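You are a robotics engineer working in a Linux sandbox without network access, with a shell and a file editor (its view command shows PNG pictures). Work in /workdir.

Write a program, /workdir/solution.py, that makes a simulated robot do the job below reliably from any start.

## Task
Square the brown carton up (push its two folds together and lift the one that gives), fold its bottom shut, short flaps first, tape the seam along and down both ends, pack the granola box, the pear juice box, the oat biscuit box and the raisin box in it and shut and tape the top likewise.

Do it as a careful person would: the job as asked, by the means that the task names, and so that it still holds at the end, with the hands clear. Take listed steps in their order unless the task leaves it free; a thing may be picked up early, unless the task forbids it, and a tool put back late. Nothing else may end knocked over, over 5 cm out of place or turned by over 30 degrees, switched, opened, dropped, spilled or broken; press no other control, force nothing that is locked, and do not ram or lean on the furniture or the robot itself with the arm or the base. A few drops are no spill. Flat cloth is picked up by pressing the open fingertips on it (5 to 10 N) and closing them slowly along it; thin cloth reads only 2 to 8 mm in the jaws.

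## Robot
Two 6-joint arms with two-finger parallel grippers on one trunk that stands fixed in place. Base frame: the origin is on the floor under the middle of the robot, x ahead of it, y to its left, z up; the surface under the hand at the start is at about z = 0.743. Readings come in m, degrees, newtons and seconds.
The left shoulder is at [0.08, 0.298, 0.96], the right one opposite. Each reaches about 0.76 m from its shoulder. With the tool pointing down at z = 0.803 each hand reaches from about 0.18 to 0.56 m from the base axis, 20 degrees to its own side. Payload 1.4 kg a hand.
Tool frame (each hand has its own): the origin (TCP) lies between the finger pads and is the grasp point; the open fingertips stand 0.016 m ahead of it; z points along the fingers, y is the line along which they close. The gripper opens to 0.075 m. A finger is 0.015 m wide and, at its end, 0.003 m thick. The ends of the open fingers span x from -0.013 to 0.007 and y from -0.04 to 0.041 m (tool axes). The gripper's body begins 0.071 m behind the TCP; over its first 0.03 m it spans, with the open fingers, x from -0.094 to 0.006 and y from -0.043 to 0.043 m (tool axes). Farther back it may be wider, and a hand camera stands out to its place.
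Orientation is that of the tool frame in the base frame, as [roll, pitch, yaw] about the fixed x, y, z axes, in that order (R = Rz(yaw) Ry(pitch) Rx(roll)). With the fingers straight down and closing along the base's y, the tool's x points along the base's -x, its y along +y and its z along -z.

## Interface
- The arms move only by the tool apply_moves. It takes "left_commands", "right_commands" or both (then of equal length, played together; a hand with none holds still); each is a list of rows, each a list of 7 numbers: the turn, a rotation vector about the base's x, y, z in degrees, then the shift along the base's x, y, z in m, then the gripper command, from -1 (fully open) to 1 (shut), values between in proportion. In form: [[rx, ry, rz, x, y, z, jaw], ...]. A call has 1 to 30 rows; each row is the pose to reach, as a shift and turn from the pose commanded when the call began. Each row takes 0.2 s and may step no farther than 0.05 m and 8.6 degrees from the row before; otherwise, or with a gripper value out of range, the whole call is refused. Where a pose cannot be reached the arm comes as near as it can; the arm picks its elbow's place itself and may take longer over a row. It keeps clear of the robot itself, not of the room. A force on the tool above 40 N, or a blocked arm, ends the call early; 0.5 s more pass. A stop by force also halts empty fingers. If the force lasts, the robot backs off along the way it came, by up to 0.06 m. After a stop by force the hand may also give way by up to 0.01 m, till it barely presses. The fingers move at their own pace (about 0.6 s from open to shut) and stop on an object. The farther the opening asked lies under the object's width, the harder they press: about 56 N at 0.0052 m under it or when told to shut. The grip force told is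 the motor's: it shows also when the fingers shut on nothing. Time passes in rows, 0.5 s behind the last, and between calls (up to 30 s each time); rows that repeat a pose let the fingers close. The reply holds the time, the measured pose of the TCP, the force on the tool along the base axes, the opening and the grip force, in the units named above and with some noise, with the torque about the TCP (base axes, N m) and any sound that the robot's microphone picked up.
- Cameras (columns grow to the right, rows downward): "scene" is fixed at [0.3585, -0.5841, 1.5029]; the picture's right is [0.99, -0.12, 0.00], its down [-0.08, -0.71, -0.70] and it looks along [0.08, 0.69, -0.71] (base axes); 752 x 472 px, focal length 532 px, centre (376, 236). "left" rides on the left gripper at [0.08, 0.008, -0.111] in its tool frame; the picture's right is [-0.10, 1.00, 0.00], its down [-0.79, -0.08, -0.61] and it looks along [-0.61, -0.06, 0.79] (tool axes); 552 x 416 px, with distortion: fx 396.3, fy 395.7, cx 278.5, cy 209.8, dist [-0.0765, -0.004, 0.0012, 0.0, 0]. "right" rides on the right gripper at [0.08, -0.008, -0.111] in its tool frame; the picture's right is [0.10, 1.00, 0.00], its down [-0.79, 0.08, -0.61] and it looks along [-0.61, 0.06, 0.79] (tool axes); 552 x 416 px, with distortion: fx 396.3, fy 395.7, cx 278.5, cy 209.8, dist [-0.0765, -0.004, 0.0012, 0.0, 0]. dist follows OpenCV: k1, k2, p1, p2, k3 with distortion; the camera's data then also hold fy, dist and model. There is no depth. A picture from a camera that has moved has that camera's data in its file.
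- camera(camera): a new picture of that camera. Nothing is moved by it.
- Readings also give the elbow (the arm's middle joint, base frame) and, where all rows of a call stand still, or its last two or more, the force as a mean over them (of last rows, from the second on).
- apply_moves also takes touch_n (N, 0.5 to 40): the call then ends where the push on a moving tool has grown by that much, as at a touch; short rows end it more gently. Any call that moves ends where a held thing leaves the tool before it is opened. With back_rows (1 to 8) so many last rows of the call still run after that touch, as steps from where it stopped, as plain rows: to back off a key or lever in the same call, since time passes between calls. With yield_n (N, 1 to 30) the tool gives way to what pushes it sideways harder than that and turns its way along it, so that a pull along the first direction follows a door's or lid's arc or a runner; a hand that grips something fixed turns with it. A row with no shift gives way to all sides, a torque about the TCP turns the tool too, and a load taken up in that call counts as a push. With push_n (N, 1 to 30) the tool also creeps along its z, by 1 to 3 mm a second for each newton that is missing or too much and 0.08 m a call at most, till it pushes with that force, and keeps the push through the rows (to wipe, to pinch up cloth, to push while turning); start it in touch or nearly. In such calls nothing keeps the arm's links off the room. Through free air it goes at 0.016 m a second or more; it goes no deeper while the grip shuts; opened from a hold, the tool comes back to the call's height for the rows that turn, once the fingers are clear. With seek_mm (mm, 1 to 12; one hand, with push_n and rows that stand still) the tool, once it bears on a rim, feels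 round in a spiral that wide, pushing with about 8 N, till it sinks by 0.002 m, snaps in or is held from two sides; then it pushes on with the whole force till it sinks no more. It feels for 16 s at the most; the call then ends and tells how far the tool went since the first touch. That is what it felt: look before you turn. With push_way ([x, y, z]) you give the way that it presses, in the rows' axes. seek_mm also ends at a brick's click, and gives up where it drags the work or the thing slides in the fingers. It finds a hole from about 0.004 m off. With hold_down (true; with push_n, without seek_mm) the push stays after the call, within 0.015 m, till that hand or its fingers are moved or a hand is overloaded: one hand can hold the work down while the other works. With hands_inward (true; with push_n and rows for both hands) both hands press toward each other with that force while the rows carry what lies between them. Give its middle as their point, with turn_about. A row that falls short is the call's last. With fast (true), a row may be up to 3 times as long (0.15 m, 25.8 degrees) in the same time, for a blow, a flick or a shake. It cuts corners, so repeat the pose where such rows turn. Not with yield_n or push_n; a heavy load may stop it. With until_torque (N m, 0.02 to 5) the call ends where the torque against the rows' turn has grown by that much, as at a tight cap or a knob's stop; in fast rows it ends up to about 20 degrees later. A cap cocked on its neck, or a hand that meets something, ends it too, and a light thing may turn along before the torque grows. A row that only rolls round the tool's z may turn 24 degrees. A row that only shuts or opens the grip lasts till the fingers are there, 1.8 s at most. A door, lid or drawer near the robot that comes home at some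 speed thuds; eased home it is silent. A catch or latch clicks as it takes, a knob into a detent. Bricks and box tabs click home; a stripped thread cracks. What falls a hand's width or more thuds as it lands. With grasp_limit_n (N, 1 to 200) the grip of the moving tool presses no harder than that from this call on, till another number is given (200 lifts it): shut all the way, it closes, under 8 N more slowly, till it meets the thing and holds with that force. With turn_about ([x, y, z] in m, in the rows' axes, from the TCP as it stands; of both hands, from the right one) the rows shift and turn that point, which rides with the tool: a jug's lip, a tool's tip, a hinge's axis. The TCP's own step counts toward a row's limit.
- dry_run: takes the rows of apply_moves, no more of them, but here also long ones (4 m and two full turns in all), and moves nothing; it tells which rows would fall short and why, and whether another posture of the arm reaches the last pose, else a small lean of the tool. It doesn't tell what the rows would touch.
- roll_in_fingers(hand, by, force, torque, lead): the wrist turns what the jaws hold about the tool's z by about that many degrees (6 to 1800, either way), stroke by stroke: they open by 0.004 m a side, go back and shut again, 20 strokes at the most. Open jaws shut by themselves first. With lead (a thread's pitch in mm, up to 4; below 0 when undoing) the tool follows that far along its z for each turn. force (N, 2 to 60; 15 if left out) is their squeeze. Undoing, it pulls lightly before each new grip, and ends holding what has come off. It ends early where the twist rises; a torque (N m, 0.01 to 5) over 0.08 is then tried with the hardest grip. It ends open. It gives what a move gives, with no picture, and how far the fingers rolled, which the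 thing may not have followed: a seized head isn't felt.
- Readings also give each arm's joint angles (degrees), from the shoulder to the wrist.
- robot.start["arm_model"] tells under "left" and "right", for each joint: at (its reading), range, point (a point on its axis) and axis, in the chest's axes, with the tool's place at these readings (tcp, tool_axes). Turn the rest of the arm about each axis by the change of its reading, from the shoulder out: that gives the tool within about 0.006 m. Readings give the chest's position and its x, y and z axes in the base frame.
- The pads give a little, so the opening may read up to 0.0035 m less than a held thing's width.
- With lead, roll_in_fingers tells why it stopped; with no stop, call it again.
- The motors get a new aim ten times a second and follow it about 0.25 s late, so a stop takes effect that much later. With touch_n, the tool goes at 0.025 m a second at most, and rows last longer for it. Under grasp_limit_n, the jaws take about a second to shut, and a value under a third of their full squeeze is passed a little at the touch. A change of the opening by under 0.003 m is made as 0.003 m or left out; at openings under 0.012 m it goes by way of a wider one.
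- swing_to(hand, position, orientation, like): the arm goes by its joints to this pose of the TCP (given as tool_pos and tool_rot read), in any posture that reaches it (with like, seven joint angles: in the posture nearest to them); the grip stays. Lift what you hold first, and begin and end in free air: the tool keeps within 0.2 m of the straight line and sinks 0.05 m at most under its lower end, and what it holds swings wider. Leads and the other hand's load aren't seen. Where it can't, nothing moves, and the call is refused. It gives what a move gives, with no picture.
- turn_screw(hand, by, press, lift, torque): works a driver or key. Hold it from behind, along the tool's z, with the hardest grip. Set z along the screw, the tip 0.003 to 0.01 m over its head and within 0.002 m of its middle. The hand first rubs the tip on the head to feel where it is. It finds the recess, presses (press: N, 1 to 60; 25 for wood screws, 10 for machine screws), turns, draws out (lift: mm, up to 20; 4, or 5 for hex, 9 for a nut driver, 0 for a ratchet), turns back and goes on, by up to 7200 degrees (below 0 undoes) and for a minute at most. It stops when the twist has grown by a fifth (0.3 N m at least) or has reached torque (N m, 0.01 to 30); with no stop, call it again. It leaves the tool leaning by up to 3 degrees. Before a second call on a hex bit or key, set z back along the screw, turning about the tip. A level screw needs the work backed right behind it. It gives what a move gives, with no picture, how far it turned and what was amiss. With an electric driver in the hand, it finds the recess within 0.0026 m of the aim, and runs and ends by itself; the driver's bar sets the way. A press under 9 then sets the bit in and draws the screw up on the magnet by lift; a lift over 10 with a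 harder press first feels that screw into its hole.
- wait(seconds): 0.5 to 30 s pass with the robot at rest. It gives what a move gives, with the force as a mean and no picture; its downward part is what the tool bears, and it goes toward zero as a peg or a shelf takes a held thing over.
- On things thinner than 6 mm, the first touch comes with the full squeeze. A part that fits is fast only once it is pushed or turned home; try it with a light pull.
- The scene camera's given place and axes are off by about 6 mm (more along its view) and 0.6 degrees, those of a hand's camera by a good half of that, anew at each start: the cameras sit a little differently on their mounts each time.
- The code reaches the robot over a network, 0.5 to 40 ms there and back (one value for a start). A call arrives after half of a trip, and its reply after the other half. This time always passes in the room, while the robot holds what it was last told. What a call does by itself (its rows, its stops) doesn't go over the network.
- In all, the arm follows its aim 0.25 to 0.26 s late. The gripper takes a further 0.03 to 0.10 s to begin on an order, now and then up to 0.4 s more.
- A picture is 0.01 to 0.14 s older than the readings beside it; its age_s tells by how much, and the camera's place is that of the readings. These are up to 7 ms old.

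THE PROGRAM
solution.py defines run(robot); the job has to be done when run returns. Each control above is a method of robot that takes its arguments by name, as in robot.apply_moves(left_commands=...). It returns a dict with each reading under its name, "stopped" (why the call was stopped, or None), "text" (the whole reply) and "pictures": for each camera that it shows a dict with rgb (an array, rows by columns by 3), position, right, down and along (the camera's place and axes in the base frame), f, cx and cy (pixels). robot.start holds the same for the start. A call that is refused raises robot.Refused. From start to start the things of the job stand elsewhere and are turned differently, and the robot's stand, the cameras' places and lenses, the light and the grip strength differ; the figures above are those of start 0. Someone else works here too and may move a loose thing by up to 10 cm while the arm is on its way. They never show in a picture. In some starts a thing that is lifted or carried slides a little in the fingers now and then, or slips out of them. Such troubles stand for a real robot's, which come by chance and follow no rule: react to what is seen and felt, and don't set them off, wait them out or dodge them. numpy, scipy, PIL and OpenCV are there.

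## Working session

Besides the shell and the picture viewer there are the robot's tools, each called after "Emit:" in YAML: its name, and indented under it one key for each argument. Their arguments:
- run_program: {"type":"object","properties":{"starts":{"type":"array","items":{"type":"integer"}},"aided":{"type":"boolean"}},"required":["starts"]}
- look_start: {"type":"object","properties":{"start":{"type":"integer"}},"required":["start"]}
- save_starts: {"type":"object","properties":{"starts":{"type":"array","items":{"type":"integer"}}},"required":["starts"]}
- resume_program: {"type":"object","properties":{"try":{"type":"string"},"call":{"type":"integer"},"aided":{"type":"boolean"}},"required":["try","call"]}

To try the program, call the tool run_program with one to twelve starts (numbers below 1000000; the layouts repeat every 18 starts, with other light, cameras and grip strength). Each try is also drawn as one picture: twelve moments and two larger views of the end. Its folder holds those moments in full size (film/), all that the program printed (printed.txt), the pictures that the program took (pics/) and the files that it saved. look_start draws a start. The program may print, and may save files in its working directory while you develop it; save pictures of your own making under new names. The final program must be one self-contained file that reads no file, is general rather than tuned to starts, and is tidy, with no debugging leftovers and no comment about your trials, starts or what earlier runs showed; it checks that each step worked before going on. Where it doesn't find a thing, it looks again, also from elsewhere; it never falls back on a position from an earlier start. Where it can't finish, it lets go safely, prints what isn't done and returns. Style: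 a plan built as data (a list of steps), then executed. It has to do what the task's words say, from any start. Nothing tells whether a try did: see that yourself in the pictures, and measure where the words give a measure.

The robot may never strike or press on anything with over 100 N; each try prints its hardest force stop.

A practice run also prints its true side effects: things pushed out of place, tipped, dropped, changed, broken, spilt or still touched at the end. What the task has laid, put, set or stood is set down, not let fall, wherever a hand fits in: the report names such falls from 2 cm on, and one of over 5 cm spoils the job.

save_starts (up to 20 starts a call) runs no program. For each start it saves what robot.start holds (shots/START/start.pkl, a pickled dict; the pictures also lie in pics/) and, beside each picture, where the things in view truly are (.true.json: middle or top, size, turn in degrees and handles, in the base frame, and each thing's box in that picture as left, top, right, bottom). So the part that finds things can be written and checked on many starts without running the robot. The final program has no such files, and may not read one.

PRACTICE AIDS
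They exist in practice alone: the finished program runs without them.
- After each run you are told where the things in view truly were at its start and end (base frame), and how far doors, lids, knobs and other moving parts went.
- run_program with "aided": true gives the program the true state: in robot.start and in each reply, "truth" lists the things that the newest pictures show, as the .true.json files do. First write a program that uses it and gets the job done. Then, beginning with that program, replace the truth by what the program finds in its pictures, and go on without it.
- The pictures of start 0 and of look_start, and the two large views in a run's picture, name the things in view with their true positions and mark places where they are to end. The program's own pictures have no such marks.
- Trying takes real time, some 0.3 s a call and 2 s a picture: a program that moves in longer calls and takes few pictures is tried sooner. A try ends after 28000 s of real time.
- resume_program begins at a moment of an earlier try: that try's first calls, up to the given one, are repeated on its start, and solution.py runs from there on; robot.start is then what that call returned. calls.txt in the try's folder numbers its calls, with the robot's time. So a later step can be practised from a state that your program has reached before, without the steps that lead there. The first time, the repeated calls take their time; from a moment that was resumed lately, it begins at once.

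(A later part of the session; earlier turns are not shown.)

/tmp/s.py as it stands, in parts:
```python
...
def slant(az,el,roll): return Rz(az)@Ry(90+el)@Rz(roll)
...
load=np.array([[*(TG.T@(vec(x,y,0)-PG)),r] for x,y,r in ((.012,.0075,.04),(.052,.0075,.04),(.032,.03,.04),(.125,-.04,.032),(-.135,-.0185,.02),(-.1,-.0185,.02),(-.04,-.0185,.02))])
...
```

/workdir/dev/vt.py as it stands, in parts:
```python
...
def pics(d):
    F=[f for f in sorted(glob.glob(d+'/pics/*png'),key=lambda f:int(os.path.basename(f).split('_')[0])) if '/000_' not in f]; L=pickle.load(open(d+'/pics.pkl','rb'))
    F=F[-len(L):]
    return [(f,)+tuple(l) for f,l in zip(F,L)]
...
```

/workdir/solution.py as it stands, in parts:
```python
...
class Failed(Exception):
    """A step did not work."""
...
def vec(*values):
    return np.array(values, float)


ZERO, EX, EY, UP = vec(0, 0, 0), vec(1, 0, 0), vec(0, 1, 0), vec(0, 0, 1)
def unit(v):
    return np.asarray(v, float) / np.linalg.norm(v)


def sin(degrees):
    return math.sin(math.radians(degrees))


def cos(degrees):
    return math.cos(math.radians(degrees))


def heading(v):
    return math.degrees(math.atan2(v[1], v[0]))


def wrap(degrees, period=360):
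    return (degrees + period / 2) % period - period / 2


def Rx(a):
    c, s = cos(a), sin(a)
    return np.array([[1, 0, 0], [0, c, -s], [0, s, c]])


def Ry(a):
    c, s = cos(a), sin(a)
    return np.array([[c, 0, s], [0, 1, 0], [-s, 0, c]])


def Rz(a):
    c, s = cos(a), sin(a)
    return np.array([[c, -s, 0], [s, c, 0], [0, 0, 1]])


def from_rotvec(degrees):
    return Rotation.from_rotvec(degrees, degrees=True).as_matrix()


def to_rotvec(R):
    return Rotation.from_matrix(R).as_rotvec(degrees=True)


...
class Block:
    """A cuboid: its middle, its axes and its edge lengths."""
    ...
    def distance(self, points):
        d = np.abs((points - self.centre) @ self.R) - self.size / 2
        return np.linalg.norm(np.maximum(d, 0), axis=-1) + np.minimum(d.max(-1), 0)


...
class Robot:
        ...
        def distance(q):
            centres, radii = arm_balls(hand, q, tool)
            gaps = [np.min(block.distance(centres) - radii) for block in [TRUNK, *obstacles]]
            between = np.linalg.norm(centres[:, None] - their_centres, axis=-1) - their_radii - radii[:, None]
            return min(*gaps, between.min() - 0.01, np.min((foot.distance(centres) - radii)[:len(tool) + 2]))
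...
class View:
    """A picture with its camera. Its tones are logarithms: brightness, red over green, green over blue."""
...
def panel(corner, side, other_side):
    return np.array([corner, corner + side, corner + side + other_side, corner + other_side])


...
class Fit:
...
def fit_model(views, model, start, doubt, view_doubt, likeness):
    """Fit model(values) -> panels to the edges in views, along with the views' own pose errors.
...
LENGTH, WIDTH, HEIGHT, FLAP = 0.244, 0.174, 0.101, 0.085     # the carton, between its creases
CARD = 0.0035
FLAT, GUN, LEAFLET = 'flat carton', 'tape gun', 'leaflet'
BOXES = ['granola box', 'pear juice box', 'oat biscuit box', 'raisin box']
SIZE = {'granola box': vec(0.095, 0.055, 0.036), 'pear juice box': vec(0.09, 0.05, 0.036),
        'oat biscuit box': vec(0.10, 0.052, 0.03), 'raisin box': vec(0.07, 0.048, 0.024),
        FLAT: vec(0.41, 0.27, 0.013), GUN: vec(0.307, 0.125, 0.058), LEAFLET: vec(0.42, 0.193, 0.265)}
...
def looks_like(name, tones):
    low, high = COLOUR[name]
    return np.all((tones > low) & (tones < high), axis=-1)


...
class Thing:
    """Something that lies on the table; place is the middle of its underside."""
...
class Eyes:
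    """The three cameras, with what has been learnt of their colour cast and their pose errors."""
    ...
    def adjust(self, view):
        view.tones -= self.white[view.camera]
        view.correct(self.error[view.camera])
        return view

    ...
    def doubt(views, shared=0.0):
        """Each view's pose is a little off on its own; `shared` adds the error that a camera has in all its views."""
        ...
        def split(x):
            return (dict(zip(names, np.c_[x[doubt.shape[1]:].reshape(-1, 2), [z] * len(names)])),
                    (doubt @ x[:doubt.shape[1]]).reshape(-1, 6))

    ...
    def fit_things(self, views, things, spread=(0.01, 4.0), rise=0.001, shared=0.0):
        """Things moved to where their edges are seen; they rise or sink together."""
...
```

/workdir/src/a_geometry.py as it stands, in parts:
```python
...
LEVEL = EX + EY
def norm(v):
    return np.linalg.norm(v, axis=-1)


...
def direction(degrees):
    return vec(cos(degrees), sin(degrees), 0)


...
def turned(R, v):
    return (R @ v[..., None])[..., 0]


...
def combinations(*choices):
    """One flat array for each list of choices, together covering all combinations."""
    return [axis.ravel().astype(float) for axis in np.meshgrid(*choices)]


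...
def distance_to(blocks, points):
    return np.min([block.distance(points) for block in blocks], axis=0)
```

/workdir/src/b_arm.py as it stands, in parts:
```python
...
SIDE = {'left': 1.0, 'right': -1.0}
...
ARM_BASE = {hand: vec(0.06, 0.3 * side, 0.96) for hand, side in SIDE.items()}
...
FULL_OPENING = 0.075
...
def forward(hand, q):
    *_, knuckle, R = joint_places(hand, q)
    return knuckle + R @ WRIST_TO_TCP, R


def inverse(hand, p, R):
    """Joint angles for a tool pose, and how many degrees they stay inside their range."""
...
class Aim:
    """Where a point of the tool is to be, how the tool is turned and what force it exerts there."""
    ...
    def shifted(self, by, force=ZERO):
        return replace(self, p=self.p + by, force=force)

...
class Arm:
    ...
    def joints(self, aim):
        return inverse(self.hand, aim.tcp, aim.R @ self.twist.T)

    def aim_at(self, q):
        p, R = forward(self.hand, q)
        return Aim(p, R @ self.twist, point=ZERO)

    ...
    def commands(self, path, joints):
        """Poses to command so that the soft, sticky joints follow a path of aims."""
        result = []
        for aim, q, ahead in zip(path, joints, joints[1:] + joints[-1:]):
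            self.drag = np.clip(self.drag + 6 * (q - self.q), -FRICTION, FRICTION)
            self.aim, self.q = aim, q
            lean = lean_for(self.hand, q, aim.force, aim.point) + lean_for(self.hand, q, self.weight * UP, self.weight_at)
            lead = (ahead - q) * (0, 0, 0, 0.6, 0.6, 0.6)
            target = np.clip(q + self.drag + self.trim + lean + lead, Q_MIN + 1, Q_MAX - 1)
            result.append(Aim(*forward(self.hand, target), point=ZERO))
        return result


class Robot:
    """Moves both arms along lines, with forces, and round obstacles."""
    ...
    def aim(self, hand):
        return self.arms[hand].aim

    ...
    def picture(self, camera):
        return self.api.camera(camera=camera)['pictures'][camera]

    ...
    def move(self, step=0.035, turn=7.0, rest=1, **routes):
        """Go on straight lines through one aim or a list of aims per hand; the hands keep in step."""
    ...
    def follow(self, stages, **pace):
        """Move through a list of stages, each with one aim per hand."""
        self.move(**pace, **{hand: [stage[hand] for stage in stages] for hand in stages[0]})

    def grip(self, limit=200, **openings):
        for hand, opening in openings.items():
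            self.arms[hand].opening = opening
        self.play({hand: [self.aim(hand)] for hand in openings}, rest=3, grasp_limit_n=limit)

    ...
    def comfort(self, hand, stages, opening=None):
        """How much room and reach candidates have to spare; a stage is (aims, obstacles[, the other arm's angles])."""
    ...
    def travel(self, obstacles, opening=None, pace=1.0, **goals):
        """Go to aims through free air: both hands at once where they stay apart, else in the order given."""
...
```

```bash
cd /workdir && python3 - <<'E'
s=open('src/b_arm.py').read()
s=s.replace("""            result.append(Aim(*forward(self.hand, target), point=ZERO))
        return result""","""            self.command = Aim(*forward(self.hand, target), point=ZERO)
            result.append(self.command)
        return result""")
open('src/b_arm.py','w').write(s)
E
cat > src/e_carton.py <<'E'


# ---------------------------------------------------------------- the carton

WALLS = {'near': 180, 'far': 0, 'left': 90, 'right': -90}       # where each wall faces, in the carton's axes
LONG_FLAPS = ('near', 'far')
FOLDED_FLAT = -88.0


@dataclass
class Carton:
    """The carton's own x runs across it, y along its seam and z toward the end that is being closed."""
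    place: np.ndarray             # on the table, under the middle of its body
    yaw: float = 0.0              # 0 with the seam running from the robot's right to its left
    tip: float = -90.0            # 0 with that end up, -90 with it toward the robot, -180 with it down
    skew: float = FOLDED_FLAT     # 0 when it is square
    based: bool = False           # whether the other end is taped shut
    flaps: dict = field(default_factory=lambda: dict.fromkeys(WALLS, 0.0))     # 0 open, 90 shut

    @property
    def flat(self):
        return self.skew < -80

    @property
    def R(self):
        return Rz(self.yaw) @ Ry(self.tip)

    @property
    def centre(self):
        below = HEIGHT / 2 + (CARD / 2 if self.based and self.tip >= -90 else FLAP)
        across = WIDTH / 2 * cos(self.skew) + CARD / 2
        return self.place + UP * (below * abs(cos(self.tip)) + across * abs(sin(self.tip)))

    def at(self, x, y, z):
        return self.centre + turned(self.R, vec(x, y, z))

    def folded(self, **angles):
        return replace(self, flaps={**self.flaps, **angles})

    def toward(self, goal, shift, turn):
        return replace(self, place=self.place + (goal.place - self.place) * shift,
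                       yaw=self.yaw + (goal.yaw - self.yaw) * turn, tip=self.tip + (goal.tip - self.tip) * turn)

    def wall(self, name):
        """In the carton's axes: a wall's middle, its normal, half its breadth, and the way to its upper crease."""
        if name in LONG_FLAPS:
            side = cos(WALLS[name])
            return side * WIDTH / 2 * Rz(self.skew)[:, 0], side * EX, LENGTH / 2 * EY, HEIGHT / 2 * UP
        along, out, _ = Rz(self.skew).T
        return SIDE[name] * LENGTH / 2 * EY, SIDE[name] * out, WIDTH / 2 * along, (HEIGHT / 2 - CARD) * UP

    def on_flap(self, name, angle, radius, along=0.0):
        """A point on the outside of a flap that stands at an angle, and the flap's normal."""
        middle, out, half, up = self.wall(name)
        normal = out * cos(angle) + UP * sin(angle)
        local = middle + up + unit(half) * along + (UP * cos(angle) - out * sin(angle)) * radius + normal * CARD / 2
        return self.centre + self.R @ local, self.R @ normal

    def panels(self):
        """For each wall: itself, its flap at the end being closed, and its other flap."""
        parts = []
        for name, angle in self.flaps.items():
            middle, out, half, up = self.wall(name)
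            crease = half - 0.003 * unit(half)
            parts += [panel(middle - half - up, 2 * half, 2 * up),
                      panel(middle - crease + up, 2 * crease, FLAP * (UP * cos(angle) - out * sin(angle))),
                      panel(middle - crease - up, 2 * crease, -FLAP * (out if self.based else UP))]
        return self.centre + np.array(parts) @ self.R.T

    def blocks(self, solid=True):
        if self.flat:
            return Thing(FLAT, self.place, self.yaw - 90).blocks()
        blocks = [Block(self.centre, self.R, vec(WIDTH * cos(self.skew), LENGTH, HEIGHT))] if solid else []
        for a, b, c, d in self.panels():
            x, y = unit(b - a), unit(d - a)
            blocks.append(Block((a + c) / 2, np.array([x, y, np.cross(x, y)]).T, vec(norm(b - a), norm(d - a), CARD)))
        return blocks

    def half_extent(self):
        """Half the size of its footprint, across and along the seam."""
        across = HEIGHT / 2 + FLAP if self.tip == -90 else WIDTH / 2
        return vec(across, LENGTH / 2 + WIDTH / 2 * abs(sin(self.skew)), 0)

    def footprint(self):
        return Block(self.place, Rz(self.yaw), 2 * self.half_extent() + UP)

    def outline(self):
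        x, y = combinations(np.linspace(-1, 1, 7), np.linspace(-1, 1, 11))
        return self.place + turned(Rz(self.yaw), vec(x, y, 0) * self.half_extent())

    def fitted(self, views, doubt, view_doubt):
        """The carton moved and folded to where its edges are seen; doubt is for place, yaw, skew and flaps."""
        def changed(x):
            return replace(self, place=self.place + x[:3], yaw=self.yaw + x[3], skew=self.skew + x[4],
                           flaps={name: angle + by for (name, angle), by in zip(self.flaps.items(), x[5:])})

        place, yaw, skew, flaps = doubt
        fit = fit_model(views, lambda x: changed(x).panels(), np.zeros(9), [place, place, 0.002, yaw, skew] + [flaps] * 4,
                        view_doubt, lambda tones: looks_like('card', tones))
        return changed(fit.values), fit
E
cat > src/f_bench.py <<'E'


# ---------------------------------------------------------------- the bench: what is where

NOMINAL_TABLE = 0.74
SURVEY_AZIMUTHS = [(50, 45), (20, 15), (-10, -20), (-35, -55), (-60, -85), (-42, 30)]


class Bench:
    """The robot, its eyes and what they have found."""

    def __init__(self, api):
        self.robot, self.eyes = Robot(api), Eyes()
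        self.things, self.table, self.carton, self.gun_home = {}, None, None, None
        self.z = NOMINAL_TABLE
        self.stations, self.packed = {}, {}

    def surroundings(self, *without):
        """Blocks for the table and the things on it, apart from the carton."""
        top = Block(vec(0.5, 0, self.z - 0.25), np.eye(3), vec(3, 3, 0.5))
        return [top] + [block for name, thing in self.things.items() if name not in without for block in thing.blocks()]

    def obstacles(self, *without):
        return self.surroundings(*without) + (self.carton.blocks() if self.carton else [])

    def view(self, camera):
        robot = self.robot
        balls = [np.c_[arm.balls(arm.q)[:2]] for hand, arm in robot.arms.items() if hand != camera]
        opening = robot.opening(camera) if camera in SIDE else 0.0
        return self.eyes.adjust(View(camera, robot.picture(camera), opening, np.vstack(balls)))

    def trust_camera(self, hand, error):
        """A hand's camera is off because the hand is: from now on, aim the hand accordingly."""
        camera_axes = np.array([[-0.10, -0.79, -0.61], [1.0, -0.08, -0.06], [0.0, -0.61, 0.79]])
        mirror = vec(1, SIDE[hand], 1)[:, None] * vec(SIDE[hand], 1, 1)
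        self.robot.arms[hand].twist = from_rotvec(camera_axes * mirror @ error[:3])

    def lookout(self, hand, target, aside=0.0):
        """A pose high above the table from which a hand's camera sees the target past its fingers."""
        azimuth = heading(target - ARM_BASE[hand]) + aside
        aims = self.robot.arms[hand].aim_at(vec(azimuth, -15, np.arange(72, 114, 3), 85, 0, 0))
        sight = unit(target - aims.p - aims.R @ vec(0.08, 0, -0.111))
        return aims[np.argmax(np.sum(sight * (aims.R @ vec(-0.48, 0, 0.88)), axis=-1))]

    def survey(self):
        """Look the whole table over, and learn how the cameras and the hands are off."""
        robot, views = self.robot, []
        self.eyes, aside = Eyes(), robot.random.uniform(-5, 5)
        for hand in SIDE:
            self.trust_camera(hand, self.eyes.error[hand])
        for azimuths in SURVEY_AZIMUTHS:
            robot.travel(self.obstacles(), 0.0, **{hand: robot.arms[hand].aim_at(vec(azimuth + aside, -8, 103, 85, 0, 0))
                                                   for hand, azimuth in zip(SIDE, azimuths)})
            views += [self.view(hand) for hand in SIDE] + [self.view('scene') for _ in range(azimuths[1] in (45, -85))]
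        things, self.table = self.eyes.survey(views, self.z)
        missing = [name for name in (FLAT, GUN, *BOXES) if name not in things]
        if missing:
            raise Failed(f'not found: {", ".join(missing)}')
        flat = things.pop(FLAT)
        self.things, self.z, self.gun_home = things, flat.place[2], things[GUN]
        self.carton = Carton(flat.place, wrap(flat.yaw + 90))
        for hand in SIDE:
            self.trust_camera(hand, self.eyes.error[hand])

    def fit_carton(self, views, guess, doubt):
        if not guess.flat:
            return guess.fitted(views, doubt, self.eyes.doubt(views))
        (flat,), fit = self.eyes.fit_things(views, [Thing(FLAT, guess.place, guess.yaw - 90)], doubt[:2])
        return replace(guess, place=flat.place, yaw=flat.yaw + 90), fit

    def glance(self, doubt, guesses=None, cameras=('left', 'right', 'scene')):
        """Find the carton in pictures taken from where the hands are; it may have been pushed some way."""
        views = [self.view(camera) for camera in cameras]
        guesses = guesses or [self.carton]
        results = [self.fit_carton(views, guess, doubt) for guess in guesses]
        carton, fit = max(results, key=lambda result: result[1].evidence * result[1].support)
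        if fit.support < 0.5:
            results += [self.fit_carton(views, replace(guesses[0], place=guesses[0].place + vec(x, y, 0), yaw=yaw),
                                        (0.025, 10, *doubt[2:]))
                        for x, y, yaw in zip(*combinations((-0.07, 0, 0.07), (-0.07, 0, 0.07), guesses[0].yaw + vec(-20, 0, 20)))]
            carton, fit = max(results, key=lambda result: result[1].evidence * result[1].support)
        if fit.support < 0.3:
            raise Failed('the carton does not look as expected')
        self.carton = replace(carton, place=carton.place * LEVEL + self.z * UP)
        return views, fit

    def look(self, doubt=(0.02, 6, 2, 6), guesses=None):
        """Draw both hands back and find the carton."""
        self.robot.travel(self.obstacles(), FULL_OPENING, **{hand: self.lookout(hand, self.carton.centre) for hand in SIDE})
        self.glance(doubt, guesses)
        return self.carton
E
cat > src/g_shift.py <<'E'


# ---------------------------------------------------------------- moving the carton between two fingertips

ENOUGH = 0.02       # room to spare beyond which one posture is as good as another


def side_of(carton, bearing):
    """Where a fingertip meets the side of the carton that faces a bearing, and which way it pushes."""
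    height = 0.0 if carton.flat else carton.centre[2] - carton.place[2] + 0.02 * abs(cos(carton.tip))
    return (carton.place + Rz(carton.yaw) @ (direction(bearing) * carton.half_extent()) + height * UP,
            -direction(carton.yaw + bearing))


def two_tip_hold(bench, path, bearing):
    """The best way for both hands to hold the carton along a path, the left one on the side facing a bearing."""
    robot, stages, least = bench.robot, [{} for _ in path], 1.0
    swivel, dip, roll, share = combinations(range(-90, 91, 30), (25, 40, 55, 70, 85), range(-90, 91, 30), (0, 0.5, 1))
    for hand, facing in (('left', bearing), ('right', bearing + 180)):
        tests = []
        for carton, stage in zip(path, stages):
            spot, inward = side_of(carton, facing)
            azimuth = path[0].yaw + facing + 180 + swivel + share * (carton.yaw - path[0].yaw)
            other = robot.arms['left'].joints(stage['left'])[0] if stage else None
            tests.append((Aim(spot, slant(azimuth, dip, roll), inward), bench.surroundings() + carton.blocks(), other))
        ends = [(aims.shifted(0.03 * (UP - aims.force)), *rest) for aims, *rest in (tests[0], tests[-1])]
        spare = robot.comfort(hand, tests + ends, 0.0)
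        best = np.argmax(np.minimum(spare, ENOUGH) - (np.abs(swivel) + np.abs(dip - 50)) / 30000)
        least = min(least, spare[best])
        for stage, (aims, *_) in zip(stages, tests):
            stage[hand] = aims[best]
    return least, stages


def miss_between(carton, goal):
    return norm((carton.place - goal.place) * LEVEL) + 0.003 * abs(carton.yaw - goal.yaw)


def plan_shift(bench, goal):
    """The path that brings the carton nearest to the goal in one hold, and the hands' aims along it."""
    start, things = bench.carton, bench.surroundings()[1:]
    spots = [replace(goal, place=goal.place + vec(x, y, 0)) for x, y in ((0, 0), (-0.06, 0), (-0.1, 0.06))]
    paths = [[start.toward(spot, shift * min(1, k * haste), turn * k ** haste) for k in np.linspace(0, 1, 5)]
             for spot in spots for shift, turn, haste in zip(*combinations((1, 0.5), (1, 0.65, 0.35, 0), (1, 2)))]
    options = []
    for path in sorted(paths, key=lambda path: miss_between(path[-1], goal)):
        gaps = [distance_to(things, carton.outline() + 0.01 * UP).min() for carton in path]
        if (min(gaps) < min(0.008, gaps[0] - 0.003) or bench.table.distance(path[-1].place - 0.1 * UP) > -0.07
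                or miss_between(path[-1], goal) > 0.9 * miss_between(start, goal)):
            continue
        for bearing in (90, 0, 180) if start.flat or start.tip != -90 else (90,):
            options.append((*two_tip_hold(bench, path, bearing), path))
            if options[-1][0] > 0.012:
                return options[-1][1:]
    if not options or max(option[0] for option in options) < 0:
        raise Failed('there is no way to slide the carton')
    return max(options, key=lambda option: option[0])[1:]


def each(stage, change):
    return {hand: change(aim) for hand, aim in stage.items()}


def land_on_table(bench, stage):
    """Bring shut fingertips down on the table; gives how far above their aims they come to rest."""
    robot = bench.robot
    robot.travel(bench.obstacles(), 0.0, **each(stage, lambda aim: aim.shifted(0.06 * UP)))
    robot.move(rest=0, **each(stage, lambda aim: aim.shifted(0.022 * UP)))
    robot.move(step=0.005, rest=2, **each(stage, lambda aim: aim.shifted(-0.006 * UP)))
    return {hand: (robot.place(hand) - aim.p) * UP for hand, aim in stage.items()}


def shift_carton(bench, goal, tolerance=0.03):
    """Slide and turn the carton on the table until it is at the goal."""
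    robot = bench.robot
    for _ in range(5):
        if miss_between(bench.carton, goal) < tolerance:
            return
        stages, path = plan_shift(bench, replace(bench.carton, place=goal.place, yaw=goal.yaw))
        flat = bench.carton.flat
        beside = each(stages[0], lambda aim: aim.shifted(-0.028 * aim.force))
        if flat:
            rise = land_on_table(bench, beside)
            stages = [{hand: aim.shifted(rise[hand], aim.force) for hand, aim in stage.items()} for stage in stages]
        else:
            robot.travel(bench.obstacles(), 0.0, **beside)
        held = [each(stage, lambda aim: aim.shifted(-0.004 * aim.force, 7 * aim.force - 1.5 * UP if flat else 4 * aim.force))
                for stage in stages]
        robot.follow([each(stages[0], lambda aim: aim.shifted(-0.004 * aim.force)), held[0]], step=0.005)
        bench.carton = path[-1]
        robot.follow(held[1:], step=0.014, rest=2)
        robot.move(step=0.012, **each(stages[-1], lambda aim: aim.shifted(-0.03 * aim.force)))
        robot.move(rest=0, **each(stages[-1], lambda aim: aim.shifted(0.03 * (UP - aim.force))))
        bench.look()
    raise Failed('the carton does not stay where it is slid')
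E
cat > src/h_square.py <<'E'


# ---------------------------------------------------------------- squaring the carton and turning it

PADDLE = vec(0.006, 0, 0.012)      # the narrow side of the shut fingertips


def at_folds(flat, wall, force=0.0, gap=0.0):
    """Aims at both folds of a carton that lay flat, once its right wall has risen by an angle."""
    R = Rz(flat.yaw)
    left = flat.place + R @ vec(0, 0.207 + gap, 0)
    right = flat.place + R @ vec(0, -0.037 - gap - 0.17 * cos(wall), 0.17 * sin(wall))
    push = unit(left - right) * force
    paddle = Rx(max(-25, 8 - 0.35 * wall)) @ Ry(-0.15 * wall) @ slant(0.2 * max(0, wall - 60) - 75, 90)
    return {'left': Aim(left, R @ slant(-65, 42, -70), -push * LEVEL - UP * (force > 0)),
            'right': Aim(right - 0.006 * UP * min(1, wall / 8), R @ paddle, push, PADDLE)}


def spring_open(bench, flat):
    """Push the folds together and lift the right one until the carton gives."""
    robot = bench.robot
    rise = land_on_table(bench, at_folds(flat, 0, gap=0.028))

    def stages(*schedule):
        raw = [(wall, at_folds(flat, wall, force)) for wall, force in schedule]
        return [{hand: aim.shifted(rise[hand] * (hand == 'left' or wall == 0), aim.force) for hand, aim in stage.items()}
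                for wall, stage in raw]

    robot.follow(stages(*((0, force) for force in (0, 1, 2, 3, 5, 8))), step=0.005)
    for lift, force in ((8, 30), (12, 33), (16, 36)):
        robot.follow(stages((lift, 10), (lift, force - 10), (lift, force - 5), (lift, force - 2), (lift, force)), step=0.01, rest=3)
        robot.follow(stages((lift + 4, force - 4), (lift + 8, force - 10), (lift + 14, 15), (36, 10)), step=0.012)
        if norm(robot.place('left') - robot.place('right')) < 0.408:
            robot.follow(stages((42, 8), (50, 7), (60, 6), (70, 5), (80, 5), (90, 5), (100, 4)), step=0.012)
            bench.carton = replace(flat, place=flat.place + 0.085 * Rz(flat.yaw)[:, 1], skew=10.0)
            return
        robot.follow(stages((20, 10), (0, 8)), step=0.012)
    raise Failed('the carton does not give')


def set_creases(bench, carton, wall, seconds):
    """Push the lying carton's right wall past upright and hold it, so that it springs back to square."""
    robot, leftward = bench.robot, Rz(carton.yaw)[:, 1]

    def paddle(angle, slide, force=ZERO):
        flat = replace(carton, place=carton.place + leftward * (slide - 0.085 - WIDTH / 2 * sin(carton.skew)))
        return replace(at_folds(flat, angle)['right'], force=force)

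    slide = 0.04 * (wall - 105) / 35
    robot.move(right=[paddle(105 + (wall - 105) * k ** 1.2, slide * k, -7 * UP) for k in np.linspace(0, 1, 5)],
               step=0.012, rest=round(5 * seconds))
    robot.move(right=[paddle(angle, slide) for angle in np.linspace(wall - 5, 70, 5)], step=0.02)
    robot.move(right=robot.aim('right').shifted(0.03 * UP - 0.05 * leftward))
    bench.carton = replace(carton, place=carton.place + leftward * (slide - WIDTH / 2 * sin(carton.skew)), skew=0.0)
    bench.look((0.02, 6, 6, 2), [replace(bench.carton, skew=skew) for skew in (0.0, -15.0)])


def square_up(bench):
    robot = bench.robot
    if bench.carton.flat:
        shift_carton(bench, bench.stations['squaring'])
        spring_open(bench, bench.carton)
        away = Rz(bench.carton.yaw)[:, 1]
        robot.move(left=[robot.aim('left').shifted(by) for by in (0.02 * away + 0.01 * UP, 0.05 * away + 0.07 * UP, 0.15 * away + 0.18 * UP)])
        set_creases(bench, bench.carton, 140, 5)


def flap_pinch(carton, pitch, out=0.0):
    """The right hand's aim for pinching the far long flap; its fingers are pitched as if the carton were."""
    return Aim(carton.at(WIDTH / 2, 0.06, HEIGHT / 2 + FLAP - 0.022 + out),
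               Rz(carton.yaw) @ Ry(pitch) @ Rx(-30) @ Rz(-90), point=ZERO)


def stand_up(bench):
    """Lift the lying carton by its upper flap until it stands with that end up."""
    robot, lying = bench.robot, bench.carton
    station = bench.stations['folding']
    standing = replace(lying, place=station.place, yaw=station.yaw, tip=0.0)
    robot.travel(bench.obstacles(), 0.05, right=flap_pinch(lying, 110, 0.05).shifted(0.008 * UP))
    robot.move(right=flap_pinch(lying, 103), step=0.015)
    robot.grip(right=0.0)
    if not 0.001 < robot.opening('right') < 0.01:
        raise Failed('the flap is not between the fingers')
    start, end = flap_pinch(lying, 103), flap_pinch(standing, 169)
    arc = []
    for k in np.linspace(0.125, 1, 8):
        p = (start.p + (end.p - 0.027 * standing.R[:, 0] - start.p) * k * k) * LEVEL
        height = (end.p[2] - bench.z) * sin(70 * k) + WIDTH * cos(70 * k)
        arc.append(replace(start.toward(end, k), p=p + (bench.z + height) * UP))
    robot.move(right=arc, turn=5, step=0.02, rest=0)
    bench.carton = standing
    robot.move(right=end.shifted(-0.007 * standing.R[:, 0]), step=0.008, rest=2)
    robot.grip(right=0.05)
    robot.move(right=flap_pinch(standing, 160).shifted(standing.R @ vec(-0.027, -0.05, 0.06)))
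    bench.look()
E
cat > dev/harness.py <<'E'

# ---- experiment harness
import pickle as _pk, io as _io, contextlib as _cl, traceback as _tb, time as _time, zlib as _zl
np.set_printoptions(precision=3, suppress=True, linewidth=170)
def freeze(x):
    if isinstance(x,dict): return {k:freeze(v) for k,v in x.items() if k not in ('api','pictures')}
    if isinstance(x,(list,tuple)): return type(x)(freeze(v) for v in x)
    if type(x).__name__ in ('Bench','Robot','Arm','Aim','Eyes','Thing','Carton','Block','View','Fit','Grasp'): return {'__c':type(x).__name__,**freeze({k:v for k,v in vars(x).items() if k not in ('tones','free')})}
    return x
def thaw(x):
    if isinstance(x,(list,tuple)): return type(x)(thaw(v) for v in x)
    if not isinstance(x,dict): return x
    d={k:thaw(v) for k,v in x.items() if k!='__c'}
    if '__c' not in x: return d
    o=object.__new__(globals()[x['__c']]); vars(o).update(d); return o
class Spy:
    """logs calls, keeps truth"""
    def __init__(s,api):
        s.api=api; s.Refused=api.Refused; s.start=api.start; s.T={}; s.fresh={}; s.now={}; s.log=[]; s.bot=None; s.verbose=False; s.pics=[]; s.looks=[]; s.fake=type(api).__name__=='Fake'
        if 'left_tool_pos' not in s.start: s.start=api.wait(seconds=0.5)
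        s.note(s.start); s.t=s.start['time_s']
    def note(s,r):
        s.fresh={x['name']:x for x in r.get('truth') or []}; s.T.update(s.fresh)
    def camera(s,**k):
        r=s.api.camera(**k); s.note(r); s.now.update(s.fresh); s.pics.append([k['camera'],s.t,dict(s.fresh)]); return r
    def __getattr__(s,n):
        def f(**k):
            r=getattr(s.api,n)(**k); s.t=r.get('time_s',s.t); s.now={}
            ex=[l for l in r['text'].split('\n') if not l.startswith(('left_','right_','chest','time_s','left joints','right joints','stops so far'))]
            if ex: print('   !! %.1f'%s.t,n,ex)
            if n=='apply_moves' and s.verbose and not s.fake:
                for h in SIDE:
                    if h+'_commands' in k:
                        a=s.bot.arms[h]; R=Rotation.from_euler('xyz',r[h+'_tool_rot'],degrees=True).as_matrix(); p=vec(*r[h+'_tool_pos']); q=inverse(h,p,R)[0]; p=p+R@a.twist@a.aim.point
                        print('  t=%.1f'%s.t,h[0],p,'err',((p-a.aim.p)*1000).round(),'F',np.round(r[h+'_wrist_force']),'op',r[h+'_opening'])
            return r
        return f
def mark(B,name):
    a=B.robot.api; a.log.append((name,a.t,_pk.dumps((freeze(B),a.T)))); print('== mark',name,a.t,'cpu %.0f'%(_time.process_time()-_T0))
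def truth_of(T,c):
    """true centre (xy), yaw, skew near the believed carton c"""
    g=lambda n:T.get('brown carton'+n); P=lambda n:vec(*g(n)['centre']); o={}
    for a,b in (('',' back wall'),(' left wall',' right wall')):
        if g(a) and g(b): o['p']=(P(a)+P(b))/2
    for n in (' left wall',' right wall'):
        if g(n) and 'now' in g(n): o['wall']=g(n)['now']
    if g(' back wall') and 'wall' not in o: o['wall']=180-g(' back wall')['now']
    for n in (' front top flap',' back top flap',' front bottom flap',' back bottom flap'):
        if g(n) and 'axis' in g(n): o['yaw']=c.yaw+wrap(heading(vec(*g(n)['axis']))-90-c.yaw,180)
    if 'p' not in o and 'yaw' in o:
        for n in (' left wall',' right wall'):
            if g(n): d=direction(o['yaw']+90); o['p']=P(n)-d*np.sign((P(n)-c.centre)@d)*0.12
    return o
def flaps_of(T): return ' '.join('%s=%g'%(''.join(w[0] for w in n.split()[2:4]),round(t['now'])) for n,t in sorted(T.items()) if 'now' in t and abs(t['now'])>1.5 and 'flap' in n)
def report(B,fit=None):
    a=B.robot.api; c=B.carton; o=truth_of(a.now,c)
    print('   %s#%d t=%.0f'%('see' if fit else 'peek',len(a.pics),a.t),c.place[:2],'yaw %.0f skew %.0f'%(c.yaw,c.skew),' '.join('%s%.0f'%(k[0],v) for k,v in c.flaps.items()),'sup %.2f/%d'%(fit.support,fit.evidence) if fit else '',
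          '| err',((c.centre-o['p'])*1000).round() if 'p' in o else '?','%.0f'%(c.yaw-o['yaw']) if 'yaw' in o else '?','wall',o.get('wall'),flaps_of(a.now))
def peek(B,*cams):
    if B.robot.api.fake: return
    for c in cams or ('scene',): B.view(c)
    report(B)
_view=Bench.view
def _v(B,camera):
    v=_view(B,camera); a=B.robot.api; a.pics[-1].append(dict(op=B.robot.opening(camera) if camera in SIDE else 0,balls=v.balls,white=B.eyes.white[camera].copy(),error=B.eyes.error[camera].copy(),carton=freeze(B.carton),things=freeze(B.things))); return v
Bench.view=_v
_glance=Bench.glance
def _g(B,*a,**k):
    api=B.robot.api
    if api.fake: return [],Fit(0,np.zeros((3,6)),1,100)
    api.looks.append((len(api.pics),freeze((B.carton,a,k)))); fit=None
    try: views,fit=_glance(B,*a,**k)
    finally: report(B,fit)
    return views,fit
Bench.glance=_g
def errs_of(B):
    T=B.robot.api.T; o=[]
    for n,t in B.things.items():
        x=T.get({GUN:'red tape gun'}.get(n,n))
        if x: o.append('%s %.0f,%.0f,%.0f'%(n[:4],*(t.place-vec(*x['centre']))[:2]*1000,wrap(t.yaw-x['yaw'],180 if 'box' in n else 360)))
    return ' | '.join(o)+''.join(' | z %.0f'%((B.z-x['foot_top_z'][0])*1000) for n,x in T.items() if 'pear' in n)
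def run(api):
    global _T0; _T0=_time.process_time()
    spy=Spy(api); B=Bench(spy); f=_io.StringIO(); done=None
    if 'STATE' in globals():
        done,blob=STATE; S,T=_pk.loads(_zl.decompress(blob)); spy.T={**T,**spy.T}; old=thaw(S)
        for h in SIDE: vars(B.robot.arms[h]).update(vars(old.robot.arms[h]))
        del old.robot; vars(B).update(vars(old))
    spy.bot=B.robot
    if spy.fake: api.prepare(B)
    with _cl.redirect_stdout(f):
        try: main(B,done)
        except Exception: print(''.join(_tb.format_exc().splitlines(True)[-14:]))
        mark(B,'end')
    if spy.fake: print(f.getvalue()[-1500:] if 'Error' in f.getvalue() or 'Failed' in f.getvalue() else 'kinematics ok, cpu %.0f'%(_time.process_time()-_T0)); return
    open('out.txt','w').write(f.getvalue()); _pk.dump(spy.log,open('log.pkl','wb')); _pk.dump((spy.pics,spy.looks),open('pics.pkl','wb'))
def steps(B,done,L):
    names=[n for n,_ in L]
    for n,f in L[names.index(done)+1 if done in names else 0:]:
        f(B); mark(B,n)
        if n==globals().get('UNTIL'): break
E
cat > mk.py <<'E'
import sys,pickle,glob,json,zlib,os,numpy as np
# [UNTIL=mark] mk.py exp START | mk.py exp runNo[_startN] markName  -> solution.py (experiment) + offline reach check; prints the call to resume from
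s=''.join(open(f).read() for f in sorted(glob.glob('src/[a-y]_*.py')))+open('dev/harness.py').read()+''.join(open('dev/%s.py'%e).read() for e in sys.argv[1].split(','))
L=None
if len(sys.argv)>3:
    d=glob.glob('runs/%s*'%sys.argv[2])[0]; n=int(d.split('start')[1])
    L=[x for x in pickle.load(open(d+'/log.pkl','rb')) if x[0]==sys.argv[3]][-1]
    c=[l.split() for l in open(d+'/calls.txt') if l[0].isdigit()]
    print(d,[x[0] for x in c if abs(float(x[1])-L[1])<0.11 and x[3]!='camera'])
    s+='\nSTATE=%r\n'%((os.environ.get('AS',L[0]),zlib.compress(L[2])),)
else: n=int(sys.argv[2])
if os.environ.get('UNTIL'): s+='\nUNTIL=%r\n'%os.environ['UNTIL']
open('solution.py','w').write(s)
if os.environ.get('NOFAKE'): sys.exit()
import solution as S
exec(open('dev/fake.py').read())
S.run(Fake(n,L))
E
cat > dev/fake.py <<'E'
class Fake:
    Refused=KeyError
    def __init__(s,n,L=None):
        s.n=n; s.L=L; s.d=pickle.load(open(f'shots/{n if n<108 else n%18}/start.pkl','rb')); s.d['text']='time_s'
        if L: s.d=dict(pickle.loads(L[2])[0]['robot']['reply'],pictures=s.d['pictures'],text='time_s')
        s.start=dict(s.d)
    def prepare(s,B):
        s.B=B
        def survey():
            th,tab,_=pickle.load(open('dev/maps.pkl','rb'))[s.n]; B.table=S.Block(**tab); B.things={k:S.Thing(k,*v) for k,v in th.items()}
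            f=B.things.pop(S.FLAT); B.z=f.place[2]; B.carton=S.Carton(f.place,S.wrap(f.yaw+90)); B.gun_home=B.things[S.GUN]; B.look()
        B.survey=survey
        B.find=lambda name,*a,**k: B.things[name]
    def apply_moves(s,**k):
        for h in S.SIDE:
            if h+'_commands' in k:
                a=s.B.robot.arms[h]; p,R=S.forward(h,a.q); s.d[h+'_tool_pos']=p; s.d[h+'_tool_rot']=S.Rotation.from_matrix(R).as_euler('xyz',degrees=True)
                w=[0.0217 if n==S.GUN else S.SIZE[n][1]-0.003 for n,t in s.B.things.items() if t.blocks()[0].distance(p)<0.005]
                s.d[h+'_opening']=a.opening or (s.d[h+'_opening'] if a.weight else w[0] if w else 0.0027); n=len(k[h+'_commands'])
        s.d['time_s']=round(s.d['time_s']+0.2*n+0.5,1)
        return dict(s.d)
    def camera(s,**k): return dict(s.d)
    wait=swing_to=camera
E
cat > dev/h1.py <<'E'
def canon(B):
    B.survey(); print(errs_of(B)); report(B); print({h:to_rotvec(a.twist).round(1) for h,a in B.robot.arms.items()})
    at=lambda x,y,yaw=0: Carton(vec(x,y,B.z),yaw)
    B.stations=dict(squaring=at(.45,-.2),folding=at(.42,-.06),taping=at(.45,-.15,45))
def main(B,done):
    steps(B,done,[('survey',canon),('square',square_up),('stand',stand_up),('turn',lambda B:shift_carton(B,B.stations['taping'])),('back',lambda B:shift_carton(B,B.stations['folding']))])
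E
python3 mk.py h1 14; python3 mk.py h1 17;  python3 mk.py h1 9
```

```text
Traceback (most recent call last):
  File "/workdir/mk.py", line 17, in <module>
    S.run(Fake(n,L))
    ~~~~~^^^^^^^^^^^
  File "/workdir/solution.py", line 1366, in run
    mark(B,'end')
    ~~~~^^^^^^^^^
  File "/workdir/solution.py", line 1311, in mark
    a=B.robot.api; a.log.append((name,a.t,_pk.dumps((freeze(B),a.T)))); print('== mark',name,a.t,'cpu %.0f'%(_time.process_time()-_T0))
                                          ~~~~~~~~~^^^^^^^^^^^^^^^^^
AttributeError: Can't get local object 'Fake.prepare.<locals>.survey'
Traceback (most recent call last):
  File "/workdir/mk.py", line 17, in <module>
    S.run(Fake(n,L))
    ~~~~~^^^^^^^^^^^
  File "/workdir/solution.py", line 1366, in run
    mark(B,'end')
    ~~~~^^^^^^^^^
  File "/workdir/solution.py", line 1311, in mark
    a=B.robot.api; a.log.append((name,a.t,_pk.dumps((freeze(B),a.T)))); print('== mark',name,a.t,'cpu %.0f'%(_time.process_time()-_T0))
                                          ~~~~~~~~~^^^^^^^^^^^^^^^^^
AttributeError: Can't get local object 'Fake.prepare.<locals>.survey'
Traceback (most recent call last):
  File "/workdir/mk.py", line 17, in <module>
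    S.run(Fake(n,L))
    ~~~~~^^^^^^^^^^^
  File "/workdir/solution.py", line 1366, in run
    mark(B,'end')
    ~~~~^^^^^^^^^
  File "/workdir/solution.py", line 1311, in mark
    a=B.robot.api; a.log.append((name,a.t,_pk.dumps((freeze(B),a.T)))); print('== mark',name,a.t,'cpu %.0f'%(_time.process_time()-_T0))
                                          ~~~~~~~~~^^^^^^^^^^^^^^^^^
AttributeError: Can't get local object 'Fake.prepare.<locals>.survey'
```

```bash
cd /workdir && sed -i "s/if k not in ('api','pictures')}/if k not in ('api','pictures') and not callable(v)}/" dev/harness.py && for n in 14 17 9 6; do python3 mk.py h1 $n; done
```

```text
kinematics ok, cpu 2
kinematics ok, cpu 2

   peek#0 t=2 [ 0.452 -0.068] yaw 99 skew -88 n0 f0 l0 r0  | err ? ? wall None 
{'left': array([0., 0., 0.]), 'right': array([0., 0., 0.])}
== mark survey 2.3 cpu 0
    steps(B,done,[('survey',canon),('square',square_up),('stand',stand_up),('turn',lambda B:shift_carton(B,B.stations['taping'])),('back',lambda B:shift_carton(B,B.stations['folding']))])
    ~~~~~^^^^^^^^^^^^^^^^^^^^^^^^^^^^^^^^^^^^^^^^^^^^^^^^^^^^^^^^^^^^^^^^^^^^^^^^^^^^^^^^^^^^^^^^^^^^^^^^^^^^^^^^^^^^^^^^^^^^^^^^^^^^^^^^^^^^^^^^^^^^^^^^^^^^^^^^^^^^^^^^^^^^^^^^^^^^^^^^^^
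  File "/workdir/solution.py", line 1372, in steps
    f(B); mark(B,n)
    ~^^^
  File "/workdir/solution.py", line 1238, in square_up
    shift_carton(bench, bench.stations['squaring'])
    ~~~~~~~~~~~~^^^^^^^^^^^^^^^^^^^^^^^^^^^^^^^^^^^
  File "/workdir/solution.py", line 1161, in shift_carton
    stages, path = plan_shift(bench, replace(bench.carton, place=goal.place, yaw=goal.yaw))
                   ~~~~~~~~~~^^^^^^^^^^^^^^^^^^^^^^^^^^^^^^^^^^^^^^^^^^^^^^^^^^^^^^^^^^^^^^
  File "/workdir/solution.py", line 1138, in plan_shift
    raise Failed('there is no way to slide the carton')
solution.Failed: there is no way to slide the carton

== mark end 53.3 cpu 1

kinematics ok, cpu 2
```

```bash
cd /workdir && sed -i "s/print(''.join(_tb.format_exc().splitlines(True)\[-14:\]))/print(''.join([l[:170]+'\\\\n' for l in _tb.format_exc().splitlines() if l.strip(' ~^')][-7:]))/" dev/harness.py && python3 mk.py h1 14
```

```text
kinematics ok, cpu 2
```

Emit:
run_program:
  starts: [14,17]
  aided: true

```text
start 14: the program ran to its end; ended at 84 s after 56 calls; force stops 0; side effects: bp granola broken; picture: runs/045_start14/film.png
truly, at the start (base frame, m): brown carton middle [0.406, -0.132, 0.732], turned -104.0 degrees; granola box middle [0.365, 0.134, 0.749], turned 25.0 degrees; brown carton inside top [0.362, -0.121, 0.819], turned -104.0 degrees; pear juice box middle [0.308, 0.313, 0.749], turned 147.0 degrees; oat biscuit box middle [0.606, 0.206, 0.746], turned 83.0 degrees; raisin box middle [0.521, 0.278, 0.743], turned 93.0 degrees; brown carton left bottom flap middle [0.327, -0.076, 0.739], turned to 0.0 degrees (shut 90.0, open 0.0); brown carton front bottom flap middle [0.315, -0.109, 0.732], turned to 0.0 degrees (shut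 90.0, open 0.0); brown carton left wall middle [0.414, -0.098, 0.739], turned to 2.0 degrees (shut 90.0, open 0.0); brown carton back bottom flap middle [0.272, -0.274, 0.742], turned to 0.0 degrees (shut 90.0, open 0.0); brown carton right bottom flap middle [0.267, -0.309, 0.735], turned to -0.0 degrees (shut 90.0, open 0.0); brown carton back wall middle [0.363, -0.297, 0.742], turned to 178.0 degrees (shut 90.0, open 0.0); brown carton left top flap middle [0.502, -0.121, 0.739], turned to 0.0 degrees (shut 90.0, open 0.0); brown carton front top flap middle [0.497, -0.156, 0.732], turned to 0.0 degrees (shut 90.0, open 0.0); brown carton right wall middle [0.355, -0.331, 0.735], turned to 2.0 degrees (shut 90.0, open 0.0); brown carton back top flap middle [0.454, -0.32, 0.742], turned to 0.0 degrees (shut 90.0, open 0.0)
truly, at the end (base frame, m): granola box middle [0.367, 0.146, 0.745], turned 9.0 degrees; brown carton inside top [0.328, -0.009, 0.819], turned -83.0 degrees; pear juice box middle [0.308, 0.313, 0.749], turned 147.0 degrees; oat biscuit box middle [0.606, 0.206, 0.746], turned 83.0 degrees; raisin box middle [0.521, 0.278, 0.743], turned 93.0 degrees; brown carton back top flap middle [0.485, -0.161, 0.742], turned to 0.0 degrees (shut 90.0, open 0.0); brown carton front bottom flap middle [0.279, -0.015, 0.732], turned to 0.0 degrees (shut 90.0, open 0.0); brown carton back bottom flap middle [0.299, -0.184, 0.742], turned to 0.0 degrees (shut 90.0, open 0.0); brown carton right top flap middle [0.486, -0.197, 0.735], turned to -0.0 degrees (shut 90.0, open 0.0); brown carton left bottom flap middle [0.278, 0.02, 0.739], turned to 0.0 degrees (shut 90.0, open 0.0); brown carton front top flap middle [0.465, 0.007, 0.732], turned to 0.0 degrees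 (shut 90.0, open 0.0); brown carton right bottom flap middle [0.307, -0.218, 0.735], turned to -0.0 degrees (shut 90.0, open 0.0); brown carton back wall middle [0.392, -0.173, 0.742], turned to 178.0 degrees (shut 90.0, open 0.0); brown carton left top flap middle [0.457, 0.042, 0.739], turned to 0.3 degrees (shut 90.0, open 0.0); leaflet middle [0.734, -0.142, 0.863], turned -84.0 degrees; brown carton right wall middle [0.396, -0.208, 0.735], turned to 2.0 degrees (shut 90.0, open 0.0)
truly, parts that move: brown carton left bottom flap turns from 90 (shut) to 0 (open) degrees: 0 at the start, 0 to 0 on the way, 0 at the end; brown carton front bottom flap turns from 90 (shut) to 0 (open) degrees: 0 at the start, 0 to 0 on the way, 0 at the end; brown carton left wall turns from 90 (shut) to 0 (open) degrees: 2 at the start, 2 to 2 on the way, 2 at the end; brown carton back bottom flap turns from 90 (shut) to 0 (open) degrees: 0 at the start, 0 to 0 on the way, 0 at the end; brown carton right bottom flap turns from 90 (shut) to 0 (open) degrees: -0 at the start, -0 to -0 on the way, -0 at the end; brown carton back wall turns from 90 (shut) to 0 (open) degrees: 178 at the start, 178 to 178 on the way, 178 at the end; brown carton left top flap turns from 90 (shut) to 0 (open) degrees: 0 at the start, 0 to 0.3 on the way, 0.3 at the end; brown carton front top flap turns from 90 (shut) to 0 (open) degrees: 0 at the start, 0 to 0 on the way, 0 at the end

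start 17: the program ran to its end; ended at 122 s after 75 calls; force stops 0; side effects: none; picture: runs/045_start17/film.png
truly, at the start (base frame, m): brown carton middle [0.449, -0.088, 0.733], turned -69.0 degrees; granola box middle [0.242, 0.072, 0.75], turned -106.0 degrees; brown carton inside top [0.408, -0.104, 0.82], turned -69.0 degrees; pear juice box middle [0.348, 0.309, 0.75], turned -173.0 degrees; oat biscuit box middle [0.485, 0.124, 0.747], turned 19.0 degrees; raisin box middle [0.484, 0.244, 0.744], turned -112.0 degrees; brown carton left bottom flap middle [0.353, -0.087, 0.74], turned to 0.0 degrees (shut 90.0, open 0.0); brown carton front bottom flap middle [0.362, -0.122, 0.733], turned to 0.0 degrees (shut 90.0, open 0.0); brown carton left wall middle [0.437, -0.055, 0.74], turned to 2.0 degrees (shut 90.0, open 0.0); brown carton back bottom flap middle [0.423, -0.28, 0.743], turned to 0.0 degrees (shut 90.0, open 0.0); brown carton left top flap middle [0.521, -0.023, 0.74], turned to 0.0 degrees (shut 90.0, open 0.0); brown carton front top flap middle [0.537, -0.054, 0.733], turned to 0.0 degrees (shut 90.0, open 0.0); brown carton back wall middle [0.511, -0.246, 0.743], turned to 178.0 degrees (shut 90.0, open 0.0); brown carton right bottom flap middle [0.439, -0.311, 0.736], turned to -0.0 degrees (shut 90.0, open 0.0); brown carton right wall middle [0.523, -0.279, 0.736], turned to 2.0 degrees (shut 90.0, open 0.0); brown carton back top flap middle [0.598, -0.212, 0.743], turned to 0.0 degrees (shut 90.0, open 0.0)
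truly, at the end (base frame, m): granola box middle [0.242, 0.072, 0.75], turned -106.0 degrees; brown carton inside top [0.43, 0.075, 0.82], turned -86.0 degrees; pear juice box middle [0.348, 0.309, 0.75], turned -173.0 degrees; oat biscuit box middle [0.499, 0.227, 0.747], turned 4.0 degrees; raisin box middle [0.479, 0.287, 0.744], turned -88.0 degrees; brown carton right bottom flap middle [0.401, -0.133, 0.736], turned to -0.0 degrees (shut 90.0, open 0.0); brown carton back bottom flap middle [0.394, -0.098, 0.743], turned to 0.0 degrees (shut 90.0, open 0.0); brown carton left bottom flap middle [0.383, 0.107, 0.74], turned to 0.3 degrees (shut 90.0, open 0.0); brown carton front bottom flap middle [0.381, 0.071, 0.733], turned to 0.0 degrees (shut 90.0, open 0.0); brown carton right wall middle [0.491, -0.126, 0.736], turned to 2.0 degrees (shut 90.0, open 0.0); brown carton back wall middle [0.488, -0.091, 0.743], turned to 178.0 degrees (shut 90.0, open 0.0)
truly, parts that move: brown carton left bottom flap turns from 90 (shut) to 0 (open) degrees: 0 at the start, 0 to 0.3 on the way, 0.3 at the end; brown carton front bottom flap turns from 90 (shut) to 0 (open) degrees: 0 at the start, 0 to 0 on the way, 0 at the end; brown carton left wall turns from 90 (shut) to 0 (open) degrees: 2 at the start, 2 to 2 on the way, 2 at the end; brown carton back bottom flap turns from 90 (shut) to 0 (open) degrees: 0 at the start, 0 to 0 on the way, 0 at the end; brown carton left top flap turns from 90 (shut) to 0 (open) degrees: 0 at the start, 0 to 0 on the way, 0 at the end; brown carton front top flap turns from 90 (shut) to 0 (open) degrees: 0 at the start, 0 to 0 on the way, 0 at the end; brown carton back wall turns from 90 (shut) to 0 (open) degrees: 178 at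 the start, 178 to 178 on the way, 178 at the end; brown carton right bottom flap turns from 90 (shut) to 0 (open) degrees: -0 at the start, -0 to -0 on the way, -0 at the end
```

```bash
cd /workdir && cat > out.sh <<'E'
#!/bin/bash
# out.sh : out.txt of all starts of the latest run
n=$(ls runs | tail -1 | cut -c1-3); for d in runs/${1:-$n}*; do echo "#### $d"; cut -c1-${W:-220} $d/out.txt | grep -v "${X:-^$}" | tail -${N:-80}; done
E
chmod +x out.sh; ./out.sh
```

```text
#### runs/045_start14
gran -2,-4,-0 | pear -1,-3,-0 | oat  -2,-7,-2 | rais -1,-6,-3 | z 2
   peek#14 t=17 [ 0.38  -0.218] yaw -15 skew -88 n0 f0 l0 r0  | err [-5. -4.  1.] -0 wall 2.0 
{'left': array([-0.7,  0.8, -1.1]), 'right': array([0.2, 2. , 2.8])}
== mark survey 16.9 cpu 5
   see#17 t=41 [ 0.386 -0.141] yaw 6 skew -88 n0 f0 l0 r0 sup 0.76/107 | err [-2. -6.  1.] -1 wall 2.0 
   see#20 t=58 [ 0.382 -0.115] yaw 5 skew -88 n0 f0 l0 r0 sup 0.77/108 | err [-3. -4.  1.] -0 wall 2.0 
   see#23 t=77 [ 0.38  -0.092] yaw 7 skew -88 n0 f0 l0 r0 sup 0.77/99 | err [-2. -4.  1.] -0 wall 2.0 
   !! 82.4 apply_moves ["left hand out of reach, approached as far as the arm can: row 13 (row 13: the arm would meet the robot's body; short by 0.006 m and 1.0 degrees)"]
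  File "solution.py", line 1149, in land_on_table
    robot.travel(bench.obstacles(), 0.0, **each(stage, lambda aim: aim.shifted(0.06 * UP)))
  File "solution.py", line 446, in travel
    self.play(group)
  File "solution.py", line 329, in play
    raise Failed(f'the arms stopped short: {reason}')
<run_path>.Failed: the arms stopped short: a pose was out of reach
== mark end 83.9 cpu 9
#### runs/045_start17
gran -1,-1,-0 | pear 1,1,-0 | oat  1,-0,-1 | rais 0,1,-0 | tape 12,-0,1 | z -1
   peek#14 t=19 [ 0.48  -0.168] yaw 21 skew -88 n0 f0 l0 r0  | err [ 0. -1. -3.] 0 wall 2.0 
{'left': array([-1.3,  0.9, -0.2]), 'right': array([0.6, 2.3, 1.5])}
== mark survey 19.1 cpu 6
   see#17 t=44 [ 0.464 -0.117] yaw 17 skew -88 n0 f0 l0 r0 sup 0.77/116 | err [-0. -4. -3.] -0 wall 2.0 
   see#20 t=62 [ 0.463 -0.089] yaw 15 skew -88 n0 f0 l0 r0 sup 0.81/114 | err [-1. -3. -1.] 0 wall 2.0 
   see#23 t=83 [ 0.462 -0.056] yaw 11 skew -88 n0 f0 l0 r0 sup 0.80/106 | err [-1. -3. -3.] 0 wall 2.0 
   see#26 t=102 [ 0.381 -0.039] yaw 8 skew -88 n0 f0 l0 r0 sup 0.35/45 | err [-85. -15.  -3.] -1 wall 2.0 
   peek#29 t=121 [ 0.45 -0.2 ] yaw 0 skew -88 n0 f0 l0 r0  | err [-51.  46.  -1.] -5 wall 2.0 
  File "solution.py", line 1081, in look
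    self.glance(doubt, guesses)
  File "solution.py", line 1344, in _g
    try: views,fit=_glance(B,*a,**k)
  File "solution.py", line 1074, in glance
    raise Failed('the carton does not look as expected')
<run_path>.Failed: the carton does not look as expected
== mark end 121.4 cpu 10
```

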